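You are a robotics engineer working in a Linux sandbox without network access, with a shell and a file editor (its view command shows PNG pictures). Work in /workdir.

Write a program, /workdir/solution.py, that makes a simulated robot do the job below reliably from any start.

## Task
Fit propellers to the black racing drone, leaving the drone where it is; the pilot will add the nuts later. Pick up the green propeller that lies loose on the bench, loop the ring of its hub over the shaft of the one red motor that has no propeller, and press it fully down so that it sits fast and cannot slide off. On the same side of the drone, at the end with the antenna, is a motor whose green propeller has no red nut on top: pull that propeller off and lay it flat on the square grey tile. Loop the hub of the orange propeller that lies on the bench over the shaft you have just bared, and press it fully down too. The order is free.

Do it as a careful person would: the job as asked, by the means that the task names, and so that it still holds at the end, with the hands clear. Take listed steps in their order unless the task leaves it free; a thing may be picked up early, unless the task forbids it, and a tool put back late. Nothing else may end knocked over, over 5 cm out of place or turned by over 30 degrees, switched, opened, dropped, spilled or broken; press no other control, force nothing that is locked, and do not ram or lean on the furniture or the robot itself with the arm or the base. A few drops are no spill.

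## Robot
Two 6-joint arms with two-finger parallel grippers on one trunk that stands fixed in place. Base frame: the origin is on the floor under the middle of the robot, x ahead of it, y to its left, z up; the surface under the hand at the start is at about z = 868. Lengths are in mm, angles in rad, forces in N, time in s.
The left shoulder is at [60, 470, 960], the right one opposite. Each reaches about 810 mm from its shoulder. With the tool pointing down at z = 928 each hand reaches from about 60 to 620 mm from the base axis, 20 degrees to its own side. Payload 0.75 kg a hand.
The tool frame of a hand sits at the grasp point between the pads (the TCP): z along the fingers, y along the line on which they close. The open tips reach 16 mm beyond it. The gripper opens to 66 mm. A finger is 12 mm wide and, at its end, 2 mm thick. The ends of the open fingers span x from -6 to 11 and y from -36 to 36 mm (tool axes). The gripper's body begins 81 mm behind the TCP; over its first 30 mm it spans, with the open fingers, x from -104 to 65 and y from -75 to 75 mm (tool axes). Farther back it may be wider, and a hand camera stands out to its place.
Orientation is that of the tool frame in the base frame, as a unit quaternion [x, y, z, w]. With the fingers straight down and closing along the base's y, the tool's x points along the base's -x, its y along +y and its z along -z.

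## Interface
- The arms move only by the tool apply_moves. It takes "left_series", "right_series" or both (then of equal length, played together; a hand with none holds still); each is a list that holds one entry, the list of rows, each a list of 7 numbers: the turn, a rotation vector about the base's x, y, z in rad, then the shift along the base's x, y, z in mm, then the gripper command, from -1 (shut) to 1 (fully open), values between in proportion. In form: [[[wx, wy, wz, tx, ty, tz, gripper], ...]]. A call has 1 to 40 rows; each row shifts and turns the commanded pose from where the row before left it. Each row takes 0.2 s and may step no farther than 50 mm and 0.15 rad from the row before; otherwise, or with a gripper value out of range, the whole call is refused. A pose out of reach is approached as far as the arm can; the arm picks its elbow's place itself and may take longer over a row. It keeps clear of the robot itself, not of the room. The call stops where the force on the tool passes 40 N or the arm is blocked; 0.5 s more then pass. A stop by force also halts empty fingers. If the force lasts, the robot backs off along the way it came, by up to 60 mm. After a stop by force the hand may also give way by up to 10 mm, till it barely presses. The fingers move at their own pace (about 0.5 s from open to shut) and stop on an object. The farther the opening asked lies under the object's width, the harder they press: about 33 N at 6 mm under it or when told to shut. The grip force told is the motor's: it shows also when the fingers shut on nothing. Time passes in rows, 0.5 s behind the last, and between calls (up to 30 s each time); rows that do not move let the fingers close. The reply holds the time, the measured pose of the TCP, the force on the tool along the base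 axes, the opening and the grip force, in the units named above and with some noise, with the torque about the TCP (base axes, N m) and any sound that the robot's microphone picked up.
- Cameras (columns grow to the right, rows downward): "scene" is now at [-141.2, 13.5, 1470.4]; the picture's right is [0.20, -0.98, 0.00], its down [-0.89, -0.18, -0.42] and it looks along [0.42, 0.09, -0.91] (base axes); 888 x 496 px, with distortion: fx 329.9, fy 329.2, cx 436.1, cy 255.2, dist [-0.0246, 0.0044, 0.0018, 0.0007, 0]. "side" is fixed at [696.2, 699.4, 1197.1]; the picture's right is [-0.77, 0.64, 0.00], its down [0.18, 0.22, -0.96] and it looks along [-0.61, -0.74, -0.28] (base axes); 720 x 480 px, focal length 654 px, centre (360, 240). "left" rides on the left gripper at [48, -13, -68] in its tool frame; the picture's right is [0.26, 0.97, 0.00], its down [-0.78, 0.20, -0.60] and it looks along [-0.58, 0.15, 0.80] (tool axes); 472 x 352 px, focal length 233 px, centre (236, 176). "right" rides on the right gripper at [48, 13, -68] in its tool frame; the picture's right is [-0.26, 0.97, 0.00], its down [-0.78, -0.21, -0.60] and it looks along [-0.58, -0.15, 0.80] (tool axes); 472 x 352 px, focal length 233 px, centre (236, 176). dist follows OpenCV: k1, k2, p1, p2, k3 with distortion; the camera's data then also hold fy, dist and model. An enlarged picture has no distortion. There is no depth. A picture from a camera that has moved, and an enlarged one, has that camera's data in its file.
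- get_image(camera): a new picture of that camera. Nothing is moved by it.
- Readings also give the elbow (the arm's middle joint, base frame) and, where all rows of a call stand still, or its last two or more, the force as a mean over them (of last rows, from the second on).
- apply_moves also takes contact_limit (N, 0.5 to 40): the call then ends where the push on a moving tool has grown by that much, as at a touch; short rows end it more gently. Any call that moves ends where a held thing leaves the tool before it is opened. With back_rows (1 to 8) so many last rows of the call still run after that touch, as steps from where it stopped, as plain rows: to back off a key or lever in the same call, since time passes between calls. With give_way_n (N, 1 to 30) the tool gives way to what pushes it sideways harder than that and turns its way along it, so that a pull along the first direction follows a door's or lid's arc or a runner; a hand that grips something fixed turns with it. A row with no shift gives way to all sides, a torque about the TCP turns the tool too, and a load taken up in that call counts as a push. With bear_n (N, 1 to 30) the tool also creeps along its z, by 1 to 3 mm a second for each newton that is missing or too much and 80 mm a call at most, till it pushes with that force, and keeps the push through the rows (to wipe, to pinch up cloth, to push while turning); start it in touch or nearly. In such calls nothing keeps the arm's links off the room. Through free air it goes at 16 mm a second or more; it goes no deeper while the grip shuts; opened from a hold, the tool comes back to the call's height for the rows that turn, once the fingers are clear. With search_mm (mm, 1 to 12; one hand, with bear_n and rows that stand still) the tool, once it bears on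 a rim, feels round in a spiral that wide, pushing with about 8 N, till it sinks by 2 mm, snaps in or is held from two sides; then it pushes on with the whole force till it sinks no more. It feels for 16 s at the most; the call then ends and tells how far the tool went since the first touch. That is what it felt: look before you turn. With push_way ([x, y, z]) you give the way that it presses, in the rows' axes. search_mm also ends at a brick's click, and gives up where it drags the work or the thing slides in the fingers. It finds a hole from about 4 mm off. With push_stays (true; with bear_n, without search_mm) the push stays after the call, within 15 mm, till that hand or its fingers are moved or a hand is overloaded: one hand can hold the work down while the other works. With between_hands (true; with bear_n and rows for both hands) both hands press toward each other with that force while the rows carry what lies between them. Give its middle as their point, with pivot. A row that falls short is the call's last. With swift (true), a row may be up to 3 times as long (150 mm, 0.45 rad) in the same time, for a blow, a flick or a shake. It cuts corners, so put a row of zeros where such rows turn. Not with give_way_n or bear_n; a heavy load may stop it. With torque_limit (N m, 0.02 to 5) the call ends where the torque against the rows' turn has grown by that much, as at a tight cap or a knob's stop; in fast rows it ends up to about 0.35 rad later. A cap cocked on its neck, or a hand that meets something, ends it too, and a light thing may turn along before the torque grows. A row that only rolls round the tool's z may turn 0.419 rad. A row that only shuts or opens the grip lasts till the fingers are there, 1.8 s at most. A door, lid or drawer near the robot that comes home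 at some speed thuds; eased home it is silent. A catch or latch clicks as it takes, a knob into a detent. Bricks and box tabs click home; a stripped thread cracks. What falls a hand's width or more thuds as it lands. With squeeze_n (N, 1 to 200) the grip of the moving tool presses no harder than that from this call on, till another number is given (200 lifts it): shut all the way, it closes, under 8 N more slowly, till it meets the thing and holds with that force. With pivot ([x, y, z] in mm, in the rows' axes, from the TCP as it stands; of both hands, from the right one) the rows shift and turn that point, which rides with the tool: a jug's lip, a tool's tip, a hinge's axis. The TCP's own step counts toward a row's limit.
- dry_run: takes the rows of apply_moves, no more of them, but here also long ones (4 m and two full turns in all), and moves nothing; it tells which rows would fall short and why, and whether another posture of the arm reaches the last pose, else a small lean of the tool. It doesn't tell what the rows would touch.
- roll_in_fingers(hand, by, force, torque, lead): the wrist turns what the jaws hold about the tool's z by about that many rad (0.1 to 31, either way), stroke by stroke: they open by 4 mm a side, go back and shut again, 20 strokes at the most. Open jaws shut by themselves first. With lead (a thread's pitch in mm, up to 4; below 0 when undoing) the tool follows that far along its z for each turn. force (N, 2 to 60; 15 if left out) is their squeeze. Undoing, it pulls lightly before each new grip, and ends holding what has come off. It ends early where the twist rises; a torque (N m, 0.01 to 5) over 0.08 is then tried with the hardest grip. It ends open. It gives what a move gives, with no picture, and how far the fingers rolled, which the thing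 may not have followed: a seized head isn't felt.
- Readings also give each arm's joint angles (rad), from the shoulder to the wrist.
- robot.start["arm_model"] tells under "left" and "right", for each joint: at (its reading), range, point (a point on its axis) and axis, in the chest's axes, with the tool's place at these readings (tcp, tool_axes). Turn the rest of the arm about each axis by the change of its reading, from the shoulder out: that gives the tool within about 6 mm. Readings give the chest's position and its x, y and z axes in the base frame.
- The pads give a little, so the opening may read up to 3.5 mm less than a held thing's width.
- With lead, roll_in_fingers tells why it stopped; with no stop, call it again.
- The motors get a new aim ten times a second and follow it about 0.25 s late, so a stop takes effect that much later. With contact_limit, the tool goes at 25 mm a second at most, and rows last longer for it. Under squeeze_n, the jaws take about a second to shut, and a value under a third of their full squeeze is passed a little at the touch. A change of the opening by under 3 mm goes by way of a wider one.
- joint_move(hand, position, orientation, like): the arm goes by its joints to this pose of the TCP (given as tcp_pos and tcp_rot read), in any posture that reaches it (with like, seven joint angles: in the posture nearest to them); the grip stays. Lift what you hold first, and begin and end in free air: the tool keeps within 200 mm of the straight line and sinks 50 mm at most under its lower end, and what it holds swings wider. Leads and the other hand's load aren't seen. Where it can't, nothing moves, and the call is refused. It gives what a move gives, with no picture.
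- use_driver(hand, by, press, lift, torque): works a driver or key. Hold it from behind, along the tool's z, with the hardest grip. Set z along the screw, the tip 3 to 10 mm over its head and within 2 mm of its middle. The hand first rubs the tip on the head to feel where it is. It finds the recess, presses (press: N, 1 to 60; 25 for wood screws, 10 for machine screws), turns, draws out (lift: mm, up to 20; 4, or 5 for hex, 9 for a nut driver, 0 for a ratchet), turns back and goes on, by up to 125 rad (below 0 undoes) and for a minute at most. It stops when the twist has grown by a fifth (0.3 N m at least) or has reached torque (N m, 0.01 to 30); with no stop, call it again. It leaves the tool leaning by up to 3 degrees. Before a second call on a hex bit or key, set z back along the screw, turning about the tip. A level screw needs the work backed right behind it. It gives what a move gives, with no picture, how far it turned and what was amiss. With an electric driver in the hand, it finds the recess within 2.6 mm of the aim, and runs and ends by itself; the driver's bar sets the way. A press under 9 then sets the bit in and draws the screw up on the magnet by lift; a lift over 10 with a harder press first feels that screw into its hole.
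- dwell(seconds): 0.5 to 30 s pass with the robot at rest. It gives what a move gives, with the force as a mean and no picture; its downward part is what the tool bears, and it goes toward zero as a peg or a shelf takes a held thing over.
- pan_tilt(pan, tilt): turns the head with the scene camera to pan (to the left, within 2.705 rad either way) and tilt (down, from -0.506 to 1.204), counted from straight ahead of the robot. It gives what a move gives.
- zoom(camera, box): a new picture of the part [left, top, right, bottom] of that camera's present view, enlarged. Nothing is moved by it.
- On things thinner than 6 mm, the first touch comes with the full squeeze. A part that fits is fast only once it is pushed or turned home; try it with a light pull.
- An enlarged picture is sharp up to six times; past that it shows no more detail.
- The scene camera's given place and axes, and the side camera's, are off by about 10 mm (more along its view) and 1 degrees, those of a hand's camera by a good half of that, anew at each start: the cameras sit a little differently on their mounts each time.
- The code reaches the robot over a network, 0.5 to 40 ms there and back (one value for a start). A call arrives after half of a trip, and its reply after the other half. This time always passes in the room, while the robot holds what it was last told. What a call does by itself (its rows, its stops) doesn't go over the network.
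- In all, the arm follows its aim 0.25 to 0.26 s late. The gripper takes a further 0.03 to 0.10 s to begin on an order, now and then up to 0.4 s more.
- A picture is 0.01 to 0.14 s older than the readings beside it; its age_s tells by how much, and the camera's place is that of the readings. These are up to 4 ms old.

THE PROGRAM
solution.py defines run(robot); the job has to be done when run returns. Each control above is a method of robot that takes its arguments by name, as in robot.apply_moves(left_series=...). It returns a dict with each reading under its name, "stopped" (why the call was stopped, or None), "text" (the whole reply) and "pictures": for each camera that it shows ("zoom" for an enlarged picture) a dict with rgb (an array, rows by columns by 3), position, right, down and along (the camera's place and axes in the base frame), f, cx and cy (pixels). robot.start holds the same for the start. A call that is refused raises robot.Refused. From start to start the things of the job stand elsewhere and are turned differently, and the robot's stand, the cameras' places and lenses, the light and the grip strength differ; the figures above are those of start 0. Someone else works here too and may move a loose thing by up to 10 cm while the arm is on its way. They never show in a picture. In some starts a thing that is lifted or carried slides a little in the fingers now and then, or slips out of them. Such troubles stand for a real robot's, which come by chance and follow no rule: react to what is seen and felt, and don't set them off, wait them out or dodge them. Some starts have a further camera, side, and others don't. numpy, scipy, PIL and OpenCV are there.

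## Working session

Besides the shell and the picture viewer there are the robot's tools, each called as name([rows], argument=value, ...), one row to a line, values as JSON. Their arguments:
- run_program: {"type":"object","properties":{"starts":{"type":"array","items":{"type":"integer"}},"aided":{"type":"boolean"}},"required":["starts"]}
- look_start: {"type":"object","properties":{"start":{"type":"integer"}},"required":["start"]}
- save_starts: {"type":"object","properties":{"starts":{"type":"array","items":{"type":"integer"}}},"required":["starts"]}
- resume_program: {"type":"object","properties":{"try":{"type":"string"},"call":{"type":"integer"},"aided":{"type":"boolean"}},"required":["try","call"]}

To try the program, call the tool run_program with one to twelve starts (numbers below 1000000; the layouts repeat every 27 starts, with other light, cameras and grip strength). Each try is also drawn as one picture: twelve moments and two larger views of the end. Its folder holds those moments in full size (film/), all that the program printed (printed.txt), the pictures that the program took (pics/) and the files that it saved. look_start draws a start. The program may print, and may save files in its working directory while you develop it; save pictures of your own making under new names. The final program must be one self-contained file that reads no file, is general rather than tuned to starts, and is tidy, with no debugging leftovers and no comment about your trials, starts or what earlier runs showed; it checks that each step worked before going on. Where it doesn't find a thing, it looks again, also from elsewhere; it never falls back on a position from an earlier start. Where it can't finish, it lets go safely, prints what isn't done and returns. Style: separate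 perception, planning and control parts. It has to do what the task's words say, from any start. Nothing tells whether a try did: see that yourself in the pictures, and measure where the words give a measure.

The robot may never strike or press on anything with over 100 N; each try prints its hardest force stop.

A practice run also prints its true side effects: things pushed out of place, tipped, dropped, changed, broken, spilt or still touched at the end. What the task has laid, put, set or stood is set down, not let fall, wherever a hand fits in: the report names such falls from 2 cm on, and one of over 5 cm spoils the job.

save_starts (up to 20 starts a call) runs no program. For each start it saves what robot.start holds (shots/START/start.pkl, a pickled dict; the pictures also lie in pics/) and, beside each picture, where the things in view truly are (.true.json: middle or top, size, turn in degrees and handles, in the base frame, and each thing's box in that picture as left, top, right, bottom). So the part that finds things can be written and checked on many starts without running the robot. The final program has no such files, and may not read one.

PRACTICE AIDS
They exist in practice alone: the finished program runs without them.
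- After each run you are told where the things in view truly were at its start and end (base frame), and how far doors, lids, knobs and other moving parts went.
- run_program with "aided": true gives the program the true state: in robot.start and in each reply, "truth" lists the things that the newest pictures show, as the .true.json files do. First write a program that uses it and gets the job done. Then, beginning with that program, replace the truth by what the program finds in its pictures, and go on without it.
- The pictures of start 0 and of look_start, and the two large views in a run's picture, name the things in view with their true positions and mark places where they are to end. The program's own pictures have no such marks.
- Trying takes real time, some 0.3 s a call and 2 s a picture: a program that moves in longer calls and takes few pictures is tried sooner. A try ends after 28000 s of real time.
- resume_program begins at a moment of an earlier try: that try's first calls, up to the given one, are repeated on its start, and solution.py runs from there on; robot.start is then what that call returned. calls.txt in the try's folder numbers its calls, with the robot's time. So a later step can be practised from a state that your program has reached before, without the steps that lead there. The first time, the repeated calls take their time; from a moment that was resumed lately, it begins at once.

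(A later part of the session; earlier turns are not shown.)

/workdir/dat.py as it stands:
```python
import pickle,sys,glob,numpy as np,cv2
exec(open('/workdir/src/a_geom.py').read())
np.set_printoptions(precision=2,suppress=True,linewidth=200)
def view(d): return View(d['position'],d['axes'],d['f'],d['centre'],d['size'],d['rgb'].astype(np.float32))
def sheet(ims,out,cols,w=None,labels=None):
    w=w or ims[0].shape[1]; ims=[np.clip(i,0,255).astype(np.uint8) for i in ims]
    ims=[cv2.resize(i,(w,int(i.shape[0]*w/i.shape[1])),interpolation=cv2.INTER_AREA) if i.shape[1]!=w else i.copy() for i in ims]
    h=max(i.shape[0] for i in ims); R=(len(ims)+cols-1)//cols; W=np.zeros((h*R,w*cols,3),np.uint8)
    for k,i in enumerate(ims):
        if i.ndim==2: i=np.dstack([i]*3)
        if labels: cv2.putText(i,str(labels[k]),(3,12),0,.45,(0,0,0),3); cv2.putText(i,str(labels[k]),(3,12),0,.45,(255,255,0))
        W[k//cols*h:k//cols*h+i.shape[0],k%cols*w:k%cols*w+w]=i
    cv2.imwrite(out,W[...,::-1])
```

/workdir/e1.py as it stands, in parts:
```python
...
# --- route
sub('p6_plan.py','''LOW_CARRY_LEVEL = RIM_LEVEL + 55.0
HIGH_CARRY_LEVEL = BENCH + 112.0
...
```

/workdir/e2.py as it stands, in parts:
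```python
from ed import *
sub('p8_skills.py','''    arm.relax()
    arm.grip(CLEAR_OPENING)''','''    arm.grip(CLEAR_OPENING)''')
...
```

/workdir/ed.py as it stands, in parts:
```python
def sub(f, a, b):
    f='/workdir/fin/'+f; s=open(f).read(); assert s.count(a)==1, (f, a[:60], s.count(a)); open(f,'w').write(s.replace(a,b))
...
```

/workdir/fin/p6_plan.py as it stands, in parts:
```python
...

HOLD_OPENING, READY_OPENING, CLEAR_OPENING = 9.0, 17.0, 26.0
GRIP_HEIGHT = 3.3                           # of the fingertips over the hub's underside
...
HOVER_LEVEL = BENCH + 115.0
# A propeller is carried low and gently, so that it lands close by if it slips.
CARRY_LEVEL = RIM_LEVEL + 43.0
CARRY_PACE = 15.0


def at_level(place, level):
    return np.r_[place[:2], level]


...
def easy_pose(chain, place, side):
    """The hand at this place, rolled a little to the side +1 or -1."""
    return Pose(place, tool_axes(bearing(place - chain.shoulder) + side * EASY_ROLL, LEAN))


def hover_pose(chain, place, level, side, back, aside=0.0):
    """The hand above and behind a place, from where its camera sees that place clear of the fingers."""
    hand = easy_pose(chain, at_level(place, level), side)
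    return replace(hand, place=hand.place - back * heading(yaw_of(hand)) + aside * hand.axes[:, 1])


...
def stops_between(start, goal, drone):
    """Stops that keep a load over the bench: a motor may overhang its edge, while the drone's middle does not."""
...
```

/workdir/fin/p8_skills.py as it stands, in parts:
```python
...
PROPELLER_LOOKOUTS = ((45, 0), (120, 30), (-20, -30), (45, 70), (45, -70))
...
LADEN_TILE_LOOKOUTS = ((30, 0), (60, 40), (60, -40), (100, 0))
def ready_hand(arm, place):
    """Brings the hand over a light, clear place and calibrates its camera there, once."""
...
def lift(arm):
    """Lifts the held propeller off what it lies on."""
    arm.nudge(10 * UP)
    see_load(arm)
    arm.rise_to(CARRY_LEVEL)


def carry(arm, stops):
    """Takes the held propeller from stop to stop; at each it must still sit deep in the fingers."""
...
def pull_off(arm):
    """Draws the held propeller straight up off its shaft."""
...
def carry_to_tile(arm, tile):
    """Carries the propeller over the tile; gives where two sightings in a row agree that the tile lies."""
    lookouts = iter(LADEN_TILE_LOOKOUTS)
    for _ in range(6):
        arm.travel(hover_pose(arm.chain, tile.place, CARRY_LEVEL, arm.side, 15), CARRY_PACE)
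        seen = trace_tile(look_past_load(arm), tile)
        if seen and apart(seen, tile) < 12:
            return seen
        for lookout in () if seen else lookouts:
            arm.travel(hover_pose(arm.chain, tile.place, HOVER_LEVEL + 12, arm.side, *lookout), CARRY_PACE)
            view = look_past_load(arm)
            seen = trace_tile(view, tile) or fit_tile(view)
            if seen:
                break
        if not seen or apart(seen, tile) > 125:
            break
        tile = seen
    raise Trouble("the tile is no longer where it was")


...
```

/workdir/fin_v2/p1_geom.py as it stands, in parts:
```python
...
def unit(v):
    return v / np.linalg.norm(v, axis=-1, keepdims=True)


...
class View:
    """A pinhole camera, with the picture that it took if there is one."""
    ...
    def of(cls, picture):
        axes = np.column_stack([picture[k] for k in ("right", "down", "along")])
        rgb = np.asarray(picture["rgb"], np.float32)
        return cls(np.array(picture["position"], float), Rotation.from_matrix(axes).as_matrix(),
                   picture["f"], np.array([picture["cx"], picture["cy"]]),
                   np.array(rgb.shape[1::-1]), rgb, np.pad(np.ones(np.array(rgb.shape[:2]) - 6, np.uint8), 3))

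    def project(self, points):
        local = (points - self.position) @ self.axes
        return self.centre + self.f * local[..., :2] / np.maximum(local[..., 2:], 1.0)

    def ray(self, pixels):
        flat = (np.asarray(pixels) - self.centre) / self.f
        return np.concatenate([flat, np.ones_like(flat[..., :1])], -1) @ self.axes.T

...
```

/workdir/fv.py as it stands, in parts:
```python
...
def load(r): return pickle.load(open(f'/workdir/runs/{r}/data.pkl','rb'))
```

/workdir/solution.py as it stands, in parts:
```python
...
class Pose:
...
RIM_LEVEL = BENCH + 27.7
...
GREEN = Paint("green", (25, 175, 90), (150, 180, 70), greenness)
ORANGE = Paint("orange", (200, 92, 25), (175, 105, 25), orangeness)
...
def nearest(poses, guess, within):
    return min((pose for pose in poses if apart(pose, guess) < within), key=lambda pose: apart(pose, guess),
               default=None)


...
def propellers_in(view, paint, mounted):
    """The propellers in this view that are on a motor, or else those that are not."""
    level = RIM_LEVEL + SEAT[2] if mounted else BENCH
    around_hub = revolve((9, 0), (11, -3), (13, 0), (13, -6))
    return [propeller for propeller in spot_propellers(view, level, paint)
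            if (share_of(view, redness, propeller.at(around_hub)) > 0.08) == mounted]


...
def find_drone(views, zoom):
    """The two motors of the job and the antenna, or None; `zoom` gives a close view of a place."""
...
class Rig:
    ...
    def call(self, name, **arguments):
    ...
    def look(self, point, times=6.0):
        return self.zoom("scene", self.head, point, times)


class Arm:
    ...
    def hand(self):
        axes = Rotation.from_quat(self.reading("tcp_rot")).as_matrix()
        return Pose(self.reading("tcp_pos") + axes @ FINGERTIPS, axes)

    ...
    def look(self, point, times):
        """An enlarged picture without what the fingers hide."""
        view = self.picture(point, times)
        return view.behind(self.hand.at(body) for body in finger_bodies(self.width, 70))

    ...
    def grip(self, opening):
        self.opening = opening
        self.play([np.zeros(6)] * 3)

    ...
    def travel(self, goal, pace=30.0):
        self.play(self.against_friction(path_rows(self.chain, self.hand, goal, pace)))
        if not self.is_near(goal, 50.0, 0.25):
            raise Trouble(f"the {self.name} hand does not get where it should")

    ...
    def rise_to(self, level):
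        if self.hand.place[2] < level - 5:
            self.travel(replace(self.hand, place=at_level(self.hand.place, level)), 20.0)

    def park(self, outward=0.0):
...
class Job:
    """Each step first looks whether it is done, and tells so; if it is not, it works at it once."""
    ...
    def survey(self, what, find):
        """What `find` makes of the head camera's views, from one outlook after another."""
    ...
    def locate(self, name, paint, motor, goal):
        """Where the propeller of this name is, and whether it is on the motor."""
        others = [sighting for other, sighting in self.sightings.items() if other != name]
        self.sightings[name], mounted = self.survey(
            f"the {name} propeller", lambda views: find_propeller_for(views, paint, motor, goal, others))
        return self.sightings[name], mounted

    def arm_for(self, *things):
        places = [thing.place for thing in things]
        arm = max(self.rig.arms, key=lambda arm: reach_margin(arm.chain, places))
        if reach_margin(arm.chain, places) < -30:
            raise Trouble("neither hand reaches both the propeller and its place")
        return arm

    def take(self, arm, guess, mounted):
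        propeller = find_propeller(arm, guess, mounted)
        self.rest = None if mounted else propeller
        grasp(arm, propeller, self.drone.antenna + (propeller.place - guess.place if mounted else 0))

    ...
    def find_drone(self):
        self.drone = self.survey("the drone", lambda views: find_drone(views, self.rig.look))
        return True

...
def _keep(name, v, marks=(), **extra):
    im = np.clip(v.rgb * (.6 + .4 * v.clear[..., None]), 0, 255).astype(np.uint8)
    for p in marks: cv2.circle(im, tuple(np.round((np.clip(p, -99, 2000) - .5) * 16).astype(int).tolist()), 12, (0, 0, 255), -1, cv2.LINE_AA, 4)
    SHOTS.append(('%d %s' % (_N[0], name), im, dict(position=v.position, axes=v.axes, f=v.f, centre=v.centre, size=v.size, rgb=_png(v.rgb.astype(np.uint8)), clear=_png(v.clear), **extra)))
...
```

```bash
cd /workdir; cat ed.py fv.py; cat show.py; ls -la --time-style=full-iso runs/031_start18 runs/031_start23 | head -30; nproc; python - <<'E'
import json,glob
f=sorted(glob.glob('shots/0/pics/*scene*.true.json'))[0]
t=json.load(open(f))
for x in (t if isinstance(t,list) else t['things']): print(x)
E
```

```text
def sub(f, a, b):
    f='/workdir/fin/'+f; s=open(f).read(); assert s.count(a)==1, (f, a[:60], s.count(a)); open(f,'w').write(s.replace(a,b))
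def between(f, start, end, new):
    f='/workdir/fin/'+f; s=open(f).read(); i=s.index(start); j=s.index(end,i) if end else len(s); open(f,'w').write(s[:i]+new+s[j:])
import pickle,sys,glob,json,time,numpy as np,cv2
from dat import sheet
for f in sorted(glob.glob('/workdir/fin/p*.py')): exec(open(f).read())
np.set_printoptions(precision=2,suppress=True,linewidth=200)
def view(d):
    rgb=d['rgb'] if not isinstance(d['rgb'],bytes) else cv2.imdecode(np.frombuffer(d['rgb'],np.uint8),1)
    clear=d.get('clear'); clear=np.pad(np.ones(np.array(rgb.shape[:2])-6,np.uint8),3) if clear is None else cv2.imdecode(np.frombuffer(clear,np.uint8),0)
    return View(d['position'],d['axes'],d['f'],d['centre'],d['size'],rgb.astype(np.float32),clear)
def load(r): return pickle.load(open(f'/workdir/runs/{r}/data.pkl','rb'))
import sys
from fv import *
run=sys.argv[1]; D=load(run); want=sys.argv[2].split(','); cols=int(sys.argv[3]) if len(sys.argv)>3 else 4; gain=float(sys.argv[4]) if len(sys.argv)>4 else 1.2
def ok(k):
    n=int(k.split()[1])
    for w in want:
        w,_,kind=w.partition(':'); a,_,b=w.partition('-')
        if int(a)<=n<=int(b or a) and kind in k: return True
ks=[k for k in D if ok(k)]; ims=[]
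for k in ks:
    d=D[k]; v=view(d); im=(np.clip(v.rgb*gain,0,255)*(.75+.25*v.clear[...,None])).astype(np.uint8); M=[]
    if 'place' in d:
        r=Pose(d['place'],d['pax']); paint=dict(green=GREEN,orange=ORANGE).get(d['paint'])
        parts=hub_parts(paint) if 'hub' in k else BELL_PARTS+SHAFT_PARTS if 'motor' in k else BELL_PARTS if 'bell' in k else TILE_PARTS if 'tile' in k or 'traced' in k else []
        M=[p for part in parts for p in outline(v,part,r,8)[1]]
        if 'blades' in k: M=v.project(np.vstack(propeller_bodies(Propeller(r.place,r.axes,0,paint,d['sense']))[1:]))
    for p in M: cv2.circle(im,tuple(np.round((p-.5)*16).astype(int).tolist()),14,(0,0,255),-1,cv2.LINE_AA,4)
    ims.append(im)
sheet(ims,'v/a.jpg',cols,472 if cols>2 else 888,labels=[k.split(' ',1)[1] for k in ks])
runs/031_start18:
total 39812
drwxr-xr-x  4 agent agent     4096 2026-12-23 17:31:00.526690308 +0000 .
drwxr-xr-x 65 agent agent     4096 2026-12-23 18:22:39.437723746 +0000 ..
-rw-r--r--  1 agent agent     8045 1970-01-01 00:00:00.000000000 +0000 calls.txt
-rw-r--r--  1 agent agent 37880857 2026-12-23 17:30:16.382692291 +0000 data.pkl
drwxr-xr-x  2 agent agent     4096 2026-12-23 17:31:00.478690310 +0000 film
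-rw-r--r--  1 agent agent  1189525 1970-01-01 00:00:00.000000000 +0000 film.png
-rw-r--r--  1 agent agent    26137 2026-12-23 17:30:16.795340926 +0000 log.txt
drwxr-xr-x  2 agent agent    12288 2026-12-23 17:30:15.988740783 +0000 pics
-rw-r--r--  1 agent agent      195 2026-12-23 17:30:16.795340926 +0000 printed.txt
-rw-r--r--  1 agent agent   293165 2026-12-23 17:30:16.454692287 +0000 sheet0.jpg
-rw-r--r--  1 agent agent   265761 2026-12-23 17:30:16.522692284 +0000 sheet1.jpg
-rw-r--r--  1 agent agent   280162 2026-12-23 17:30:16.598692281 +0000 sheet2.jpg
-rw-r--r--  1 agent agent   280638 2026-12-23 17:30:16.674692277 +0000 sheet3.jpg
-rw-r--r--  1 agent agent   279508 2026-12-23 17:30:16.742692274 +0000 sheet4.jpg
-rw-r--r--  1 agent agent   142414 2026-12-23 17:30:16.791388000 +0000 sheet5.jpg
-rw-r--r--  1 agent agent    72450 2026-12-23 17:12:23.903470597 +0000 solution.py

runs/031_start23:
total 117380
drwxr-xr-x  4 agent agent      4096 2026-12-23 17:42:17.446659908 +0000 .
drwxr-xr-x 65 agent agent      4096 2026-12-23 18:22:39.437723746 +0000 ..
-rw-r--r--  1 agent agent     15512 1970-01-01 00:00:00.000000000 +0000 calls.txt
-rw-r--r--  1 agent agent 115219515 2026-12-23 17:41:17.462662602 +0000 data.pkl
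drwxr-xr-x  2 agent agent      4096 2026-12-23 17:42:17.234659918 +0000 film
-rw-r--r--  1 agent agent   1438374 1970-01-01 00:00:00.000000000 +0000 film.png
-rw-r--r--  1 agent agent     44549 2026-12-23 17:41:18.239345660 +0000 log.txt
drwxr-xr-x  2 agent agent     20480 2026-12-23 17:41:13.812761149 +0000 pics
-rw-r--r--  1 agent agent       960 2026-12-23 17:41:18.239345660 +0000 printed.txt
2
{'name': 'front left motor', 'centre': [183.0, 89.0, 889.0], 'moves': 'turns', 'axis': [0.0, 0.0, 1.0], 'pivot': [183.0, 89.0, 876.0], 'now': -0.0, 'shut_open': [0.0, 360.0], 'box': [423, 216, 438, 231]}
{'name': 'rear left propeller', 'centre': [310.0, -25.0, 901.0], 'size': [111.0, 105.0, 9.0], 'yaw': -90.0, 'tilt': 0, 'foot_top_z': [897.0, 906.0], 'box': [470, 160, 522, 201]}
{'name': 'fireproof tile', 'centre': [299.0, 375.0, 871.0], 'size': [130.0, 130.0, 7.0], 'yaw': -90.0, 'tilt': 0, 'foot_top_z': [868.0, 874.0], 'box': [280, 135, 354, 191]}
{'name': 'rear left motor', 'centre': [298.0, -30.0, 889.0], 'moves': 'turns', 'axis': [0.0, 0.0, 1.0], 'pivot': [298.0, -30.0, 876.0], 'now': -0.0, 'shut_open': [0.0, 360.0], 'box': [490, 179, 505, 195]}
{'name': 'drone antenna', 'centre': [404.0, 41.0, 940.0], 'size': [47.0, 63.0, 79.0], 'yaw': -135.0, 'tilt': 0, 'foot_top_z': [901.0, 979.0], 'box': [466, 110, 488, 153]}
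{'name': 'racing drone', 'centre': [321.0, 99.0, 887.0], 'size': [264.0, 213.0, 39.0], 'yaw': -135.0, 'tilt': 0, 'foot_top_z': [868.0, 907.0], 'box': [369, 123, 508, 239]}
{'name': 'drone battery socket', 'centre': [396.0, 11.0, 889.0], 'moves': 'turns', 'axis': [-0.74, -0.67, 0.0], 'pivot': [390.0, 17.0, 887.0], 'now': -0.0, 'shut_open': [0.0, 25.0], 'box': [481, 144, 492, 155]}
{'name': 'front right propeller nut', 'centre': [357.0, 244.0, 905.0], 'size': [9.0, 8.0, 7.0], 'yaw': -85.0, 'tilt': 40, 'foot_top_z': [899.0, 911.0]}
{'name': 'front right propeller', 'centre': [350.0, 255.0, 899.0], 'size': [102.0, 111.0, 9.0], 'yaw': -85.0, 'tilt': 40, 'foot_top_z': [851.0, 948.0], 'box': [356, 139, 398, 148]}
{'name': 'rear right propeller nut', 'centre': [448.0, 112.0, 908.0], 'size': [9.0, 8.0, 7.0], 'yaw': -90.0, 'tilt': 0, 'foot_top_z': [905.0, 911.0]}
{'name': 'front right motor', 'centre': [345.0, 239.0, 890.0], 'moves': 'turns', 'axis': [0.6, 0.23, 0.77], 'pivot': [338.0, 236.0, 881.0], 'now': -0.0, 'shut_open': [0.0, 360.0], 'box': [374, 139, 387, 155]}
{'name': 'rear right propeller', 'centre': [447.0, 98.0, 901.0], 'size': [99.0, 112.0, 9.0], 'yaw': -90.0, 'tilt': 0, 'foot_top_z': [897.0, 906.0], 'box': [427, 111, 473, 138]}
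{'name': 'front left propeller', 'centre': [305.0, -172.0, 873.0], 'size': [111.0, 105.0, 9.0], 'yaw': -30.0, 'tilt': 0, 'foot_top_z': [868.0, 877.0], 'box': [541, 190, 591, 230]}
{'name': 'rear right motor', 'centre': [448.0, 112.0, 889.0], 'moves': 'turns', 'axis': [0.0, 0.0, 1.0], 'pivot': [448.0, 112.0, 876.0], 'now': -0.0, 'shut_open': [0.0, 360.0], 'box': [439, 117, 451, 133]}
{'name': 'anticlockwise spare propeller', 'centre': [339.0, -285.0, 873.0], 'size': [111.0, 105.0, 9.0], 'yaw': -90.0, 'tilt': 0, 'foot_top_z': [868.0, 877.0], 'box': [590, 174, 642, 216]}
{'name': 'plywood strip', 'centre': [452.0, -133.0, 877.0], 'size': [200.0, 70.0, 18.0], 'yaw': -117.0, 'tilt': 0, 'foot_top_z': [868.0, 885.0], 'box': [504, 114, 597, 179]}
```

View /workdir/start0/pics/000_scene.png

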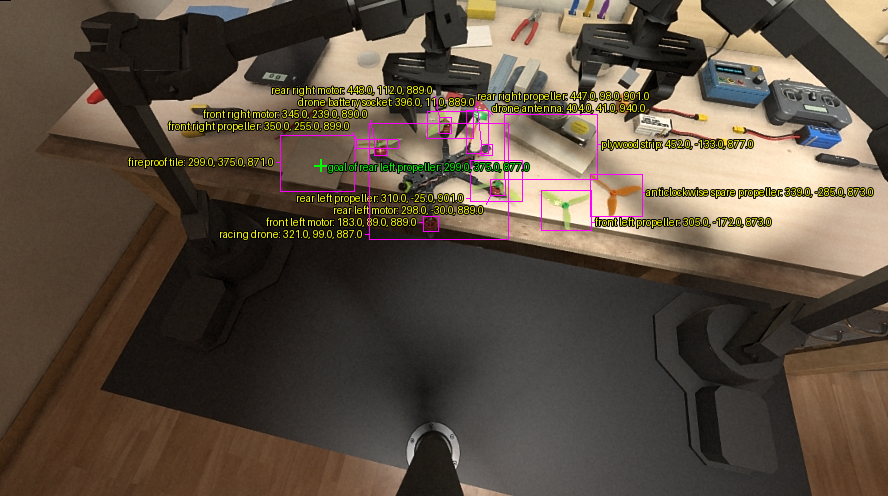

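```bash
cd /workdir; ls runs/032_start22/film runs/032_start22/pics | head -24; python - <<'E'
import cv2,glob
a=cv2.imread('shots/0/pics/000_side.png'); print(a.shape)
import json
t=json.load(open('shots/0/pics/000_side.true.json'))
for x in (t if isinstance(t,list) else t['things']):
    if 'box' in x: print(x['name'],x['box'])
cv2.imwrite('v/a.jpg',cv2.resize(a[200:400,200:560],None,fx=3,fy=3,interpolation=cv2.INTER_CUBIC))
E
```

```text
runs/032_start22/film:
00_0s.png
01_21s.png
02_58s.png
03_86s.png
04_111s.png
05_139s.png
06_197s.png
07_247s.png
08_311s.png
09_386s.png
10_535s.png
11_595s.png

runs/032_start22/pics:
000_left.json
000_left.png
000_right.json
000_right.png
000_scene.json
000_scene.png
000_side.json
000_side.png
005_scene.json
(480, 720, 3)
front left motor [347, 280, 369, 308]
rear left propeller [192, 266, 273, 292]
fireproof tile [362, 387, 577, 480]
rear left motor [221, 275, 243, 302]
drone antenna [147, 254, 212, 317]
racing drone [149, 289, 371, 406]
drone battery socket [162, 313, 184, 328]
front right propeller nut [317, 365, 328, 377]
front right propeller [262, 314, 367, 415]
rear right propeller nut [164, 343, 176, 353]
front right motor [313, 363, 345, 396]
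rear right propeller [126, 331, 234, 379]
front left propeller [148, 264, 220, 288]
rear right motor [156, 342, 186, 379]
anticlockwise spare propeller [94, 257, 160, 274]
plywood strip [38, 273, 124, 348]
```

View /workdir/v/a.jpg

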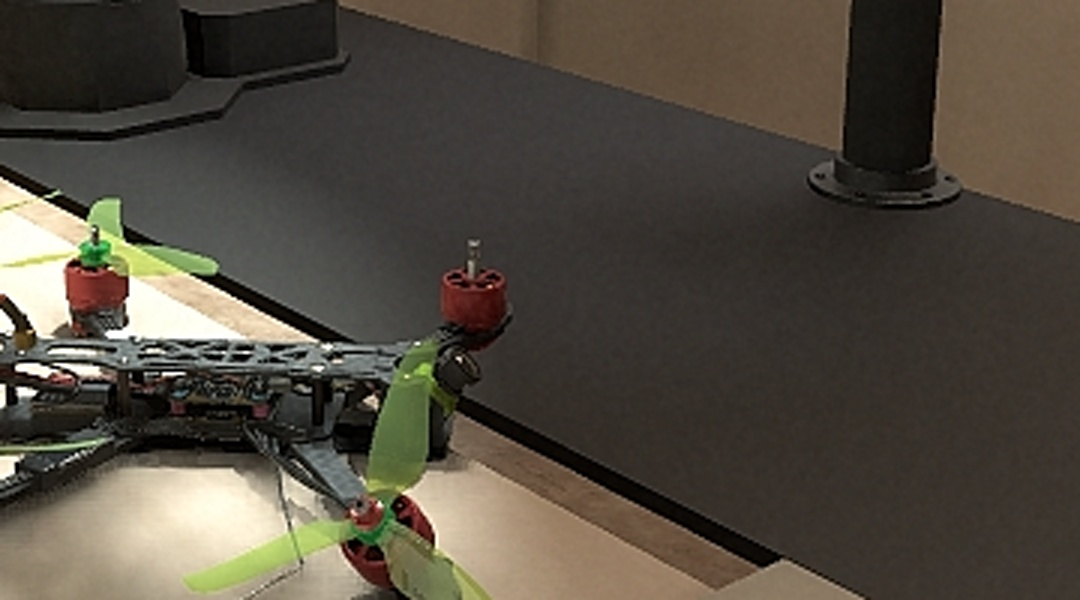

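```bash
cd /workdir; python - <<'E'
from fv import *
import pickle
s=pickle.load(open('shots/0/start.pkl','rb'))
v=View.of(s['pictures']['side'])
ax=unit(np.array([.6,.23,.77])); hub=np.array([357,244,905.])-ax*4
off=np.array([200+370/3,200+513/3])-v.project(np.array([357,244,905.]))
print(off)
for px in ((432,338),(405,350),(185,580)):
    r=v.ray(np.array([200,200])+np.array(px)/3-off); p=v.position+r*((hub-v.position)@ax)/(r@ax); print(p,np.linalg.norm(p-hub))
E
grep -A14 "^#[0-9]* CARRY_TO_TILE" runs/032_start16/log.txt runs/032_start22/log.txt | cut -c1-170 | grep -v "hub\|blades"
```

```text
[-4.11  4.39]
[310.02 217.47 944.32] 66.64299749381146
[317.4  212.05 940.19] 61.73621233119613
[400.61 201.48 878.51] 66.29743243000422
runs/032_start16/log.txt:#80 CARRY_TO_TILE t=108
runs/032_start16/log.txt-#81   travel left [279. 375. 939.] miss [ 1.  -5.9 27.9] rot 2.5
runs/032_start16/log.txt-#82   load err [ 0.   -0.04  1.27] tilt [29.3  0.7] w 11.9 9.5
runs/032_start16/log.txt-#83   tile [293.64 372.08 875.27] tilt [1.4 1.5] q 0.89
runs/032_start16/log.txt-#83 SET_DOWN t=114
runs/032_start16/log.txt-#84   travel left [294. 372. 967.] miss [-4.9  5.  -2.3] rot 0.8
runs/032_start16/log.txt-#85   travel left [294. 372. 910.] miss [ 3.5 -2.6  5.7] rot 0.4
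runs/032_start16/log.txt-#86   load err [ 0.01 -0.06  1.25] tilt [29.2  0.9] w 11.9 10.0
runs/032_start16/log.txt-#87     nudge [ -3.5   2.6 -21.7] got [ -2.4   3.3 -22.3] F [-0.5 -1.7  7.5]
runs/032_start16/log.txt-#88     nudge [-0.6 -0.3 -2.5] got [ 0.3  0.  -3.2] F [ 0.2 -0.1  8.6]
runs/032_start16/log.txt-#89     nudge [-0.7 -0.4 -2.5] got [-0.  -0.8 -3.7] F [ 0.  -2.3  8.3]
runs/032_start16/log.txt-#90     nudge [-0.7  0.  -2.5] got [-0.8  0.7 -4.3] F [-0.9  1.4  8. ]
--
runs/032_start22/log.txt:#74 CARRY_TO_TILE t=98
runs/032_start22/log.txt-#75   travel left [382. 367. 939.] miss [ 2.  -4.2 27.5] rot 2.5
runs/032_start22/log.txt-#76   load err [ 0.52 -0.    0.65] tilt [28.7 -0.5] w 11.8 17.4
runs/032_start22/log.txt-#77   tile [399.22 366.02 879.74] tilt [-2.   1.4] q 0.81
runs/032_start22/log.txt-#77 SET_DOWN t=104
runs/032_start22/log.txt-#78   travel left [399. 366. 966.] miss [-4.1  2.3  3.9] rot 0.8
runs/032_start22/log.txt-#79   travel left [399. 366. 914.] miss [ 3.6 -1.5  5.1] rot 0.2
runs/032_start22/log.txt-#80   load err [ 0.53 -0.01  0.64] tilt [28.6 -0.5] w 11.8 17.8
runs/032_start22/log.txt-#81     nudge [ -3.6   1.5 -21.1] got [ -3.3   1.7 -22.4] F [ 1.2 -3.   7.2]
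runs/032_start22/log.txt-#82     nudge [-0.2 -0.1 -2.5] got [ 0.2  0.  -3.1] F [-0.8 -0.8  6.3]
runs/032_start22/log.txt-#83     nudge [-0.3 -0.1 -2.5] got [-0.2  0.1 -2.5] F [ 0.1 -1.9  6.8]
runs/032_start22/log.txt-#84     nudge [-0.2 -0.1 -2.5] got [ 0.9  0.7 -4.5] F [ 0.2 -1.3  7.8]
```

```bash
cd /workdir; cp -r fin fin_v3; python - <<'E'
from ed import *
sub('p6_plan.py','HOLD_OPENING, READY_OPENING, CLEAR_OPENING = 9.0,','HOLD_OPENING, READY_OPENING, CLEAR_OPENING = 7.5,')
sub('p6_plan.py','''CARRY_LEVEL = RIM_LEVEL + 43.0
''','''CARRY_LEVEL = RIM_LEVEL + 43.0
CROSSING_LEVEL = RIM_LEVEL + 72.0           # clears a blade that stands on end on the drone's far side
''')
sub('p8_skills.py','''    lookouts = iter(LADEN_TILE_LOOKOUTS)
    for _ in range(6):
        arm.travel(hover_pose(arm.chain, tile.place, CARRY_LEVEL, arm.side, 15), CARRY_PACE)''','''    lookouts = iter(LADEN_TILE_LOOKOUTS)
    arm.rise_to(CROSSING_LEVEL)
    for _ in range(6):
        arm.travel(hover_pose(arm.chain, tile.place, CROSSING_LEVEL, arm.side, 15), CARRY_PACE)''')
E
cat > expB.py <<'E'

def _truth(rig, word):
    t = rig.call('get_image', camera='scene').get('truth') or []
    t = t.get('things', []) if isinstance(t, dict) else t
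    return next((x for x in t if word in x['name']), None)

def _record(job, arm, word, paint):
    at = arm.hand.place.copy()
    arm.grip(CLEAR_OPENING); arm.held = None
    arm.rise_to(HOVER_LEVEL + 20); arm.park()
    t = _truth(job.rig, word)
    print(word, 'let go at', at.round(), '->', t and (t['centre'], t['tilt']))
    if not t or t['centre'][2] < 800: return
    c = np.array(t['centre']); info = dict(truth=t, at=at, colour=paint.name)
    _keep('DROPscene', job.rig.look(c, 3.01), **info)
    for back, aside in PROPELLER_LOOKOUTS[:2]:
        arm.travel(hover_pose(arm.chain, c, HOVER_LEVEL + 15, arm.side, back, aside))
        for times in (1.05, 1.9, 4.0): _keep('DROP%.1f' % times, arm.look(c, times), **info)

def _run(robot):
    job = Job(robot); job.find_drone()
    rng = np.random.default_rng(int(abs(np.array(robot.start['left_wrist_force'])).sum() * 100 + robot.start['pictures']['scene']['rgb'].sum()))
    tile = job.survey('tile', find_tile)
    guess, _ = job.locate('rear', GREEN, job.drone.rear, tile)
    arm = job.arm_for(guess, tile); ready_hand(arm, tile.place)
    job.take(arm, guess, True); pull_off(arm); lift(arm); arm.rise_to(CROSSING_LEVEL)
    a, b = arm.hand.place, hover_pose(arm.chain, tile.place, CROSSING_LEVEL, arm.side, 15).place
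    arm.travel(easy_pose(arm.chain, a + rng.uniform(0.05, 0.75) * (b - a), arm.side), CARRY_PACE)
    _record(job, arm, 'rear left prop', GREEN)
    paint, motor, word = (GREEN, job.drone.front, 'front left prop') if rng.random() < .65 else (ORANGE, job.drone.rear, 'spare')
    guess = job.survey('p', lambda vs: nearest([p for v in vs for p in propellers_in(v, paint, False)], Pose(job.drone.rear.place - [0, 200, 0], np.eye(3)), 120))
    arm = job.arm_for(guess, motor); ready_hand(arm, guess.place)
    job.take(arm, guess, False); lift(arm)
    stop = stops_between(arm.load.place, motor.place, job.drone)
    if paint is GREEN:
        if rng.random() < .6: goal = stop[0] + rng.uniform(0, 110) * unit(arm.hand.place - stop[0])
        else:
            carry(arm, stop); goal = stop[0] + rng.uniform(0.1, 0.6) * (at_level(motor.place, CARRY_LEVEL) - stop[0])
    else:
        m = at_level(motor.place, CARRY_LEVEL); goal = m + rng.uniform(5, 60) * unit(arm.hand.place - m)
    arm.travel(easy_pose(arm.chain, goal, arm.side), CARRY_PACE)
    _record(job, arm, word, paint)
E
./mk.sh; cat expB.py >> solution.py
```

```text
1687 solution.py
```

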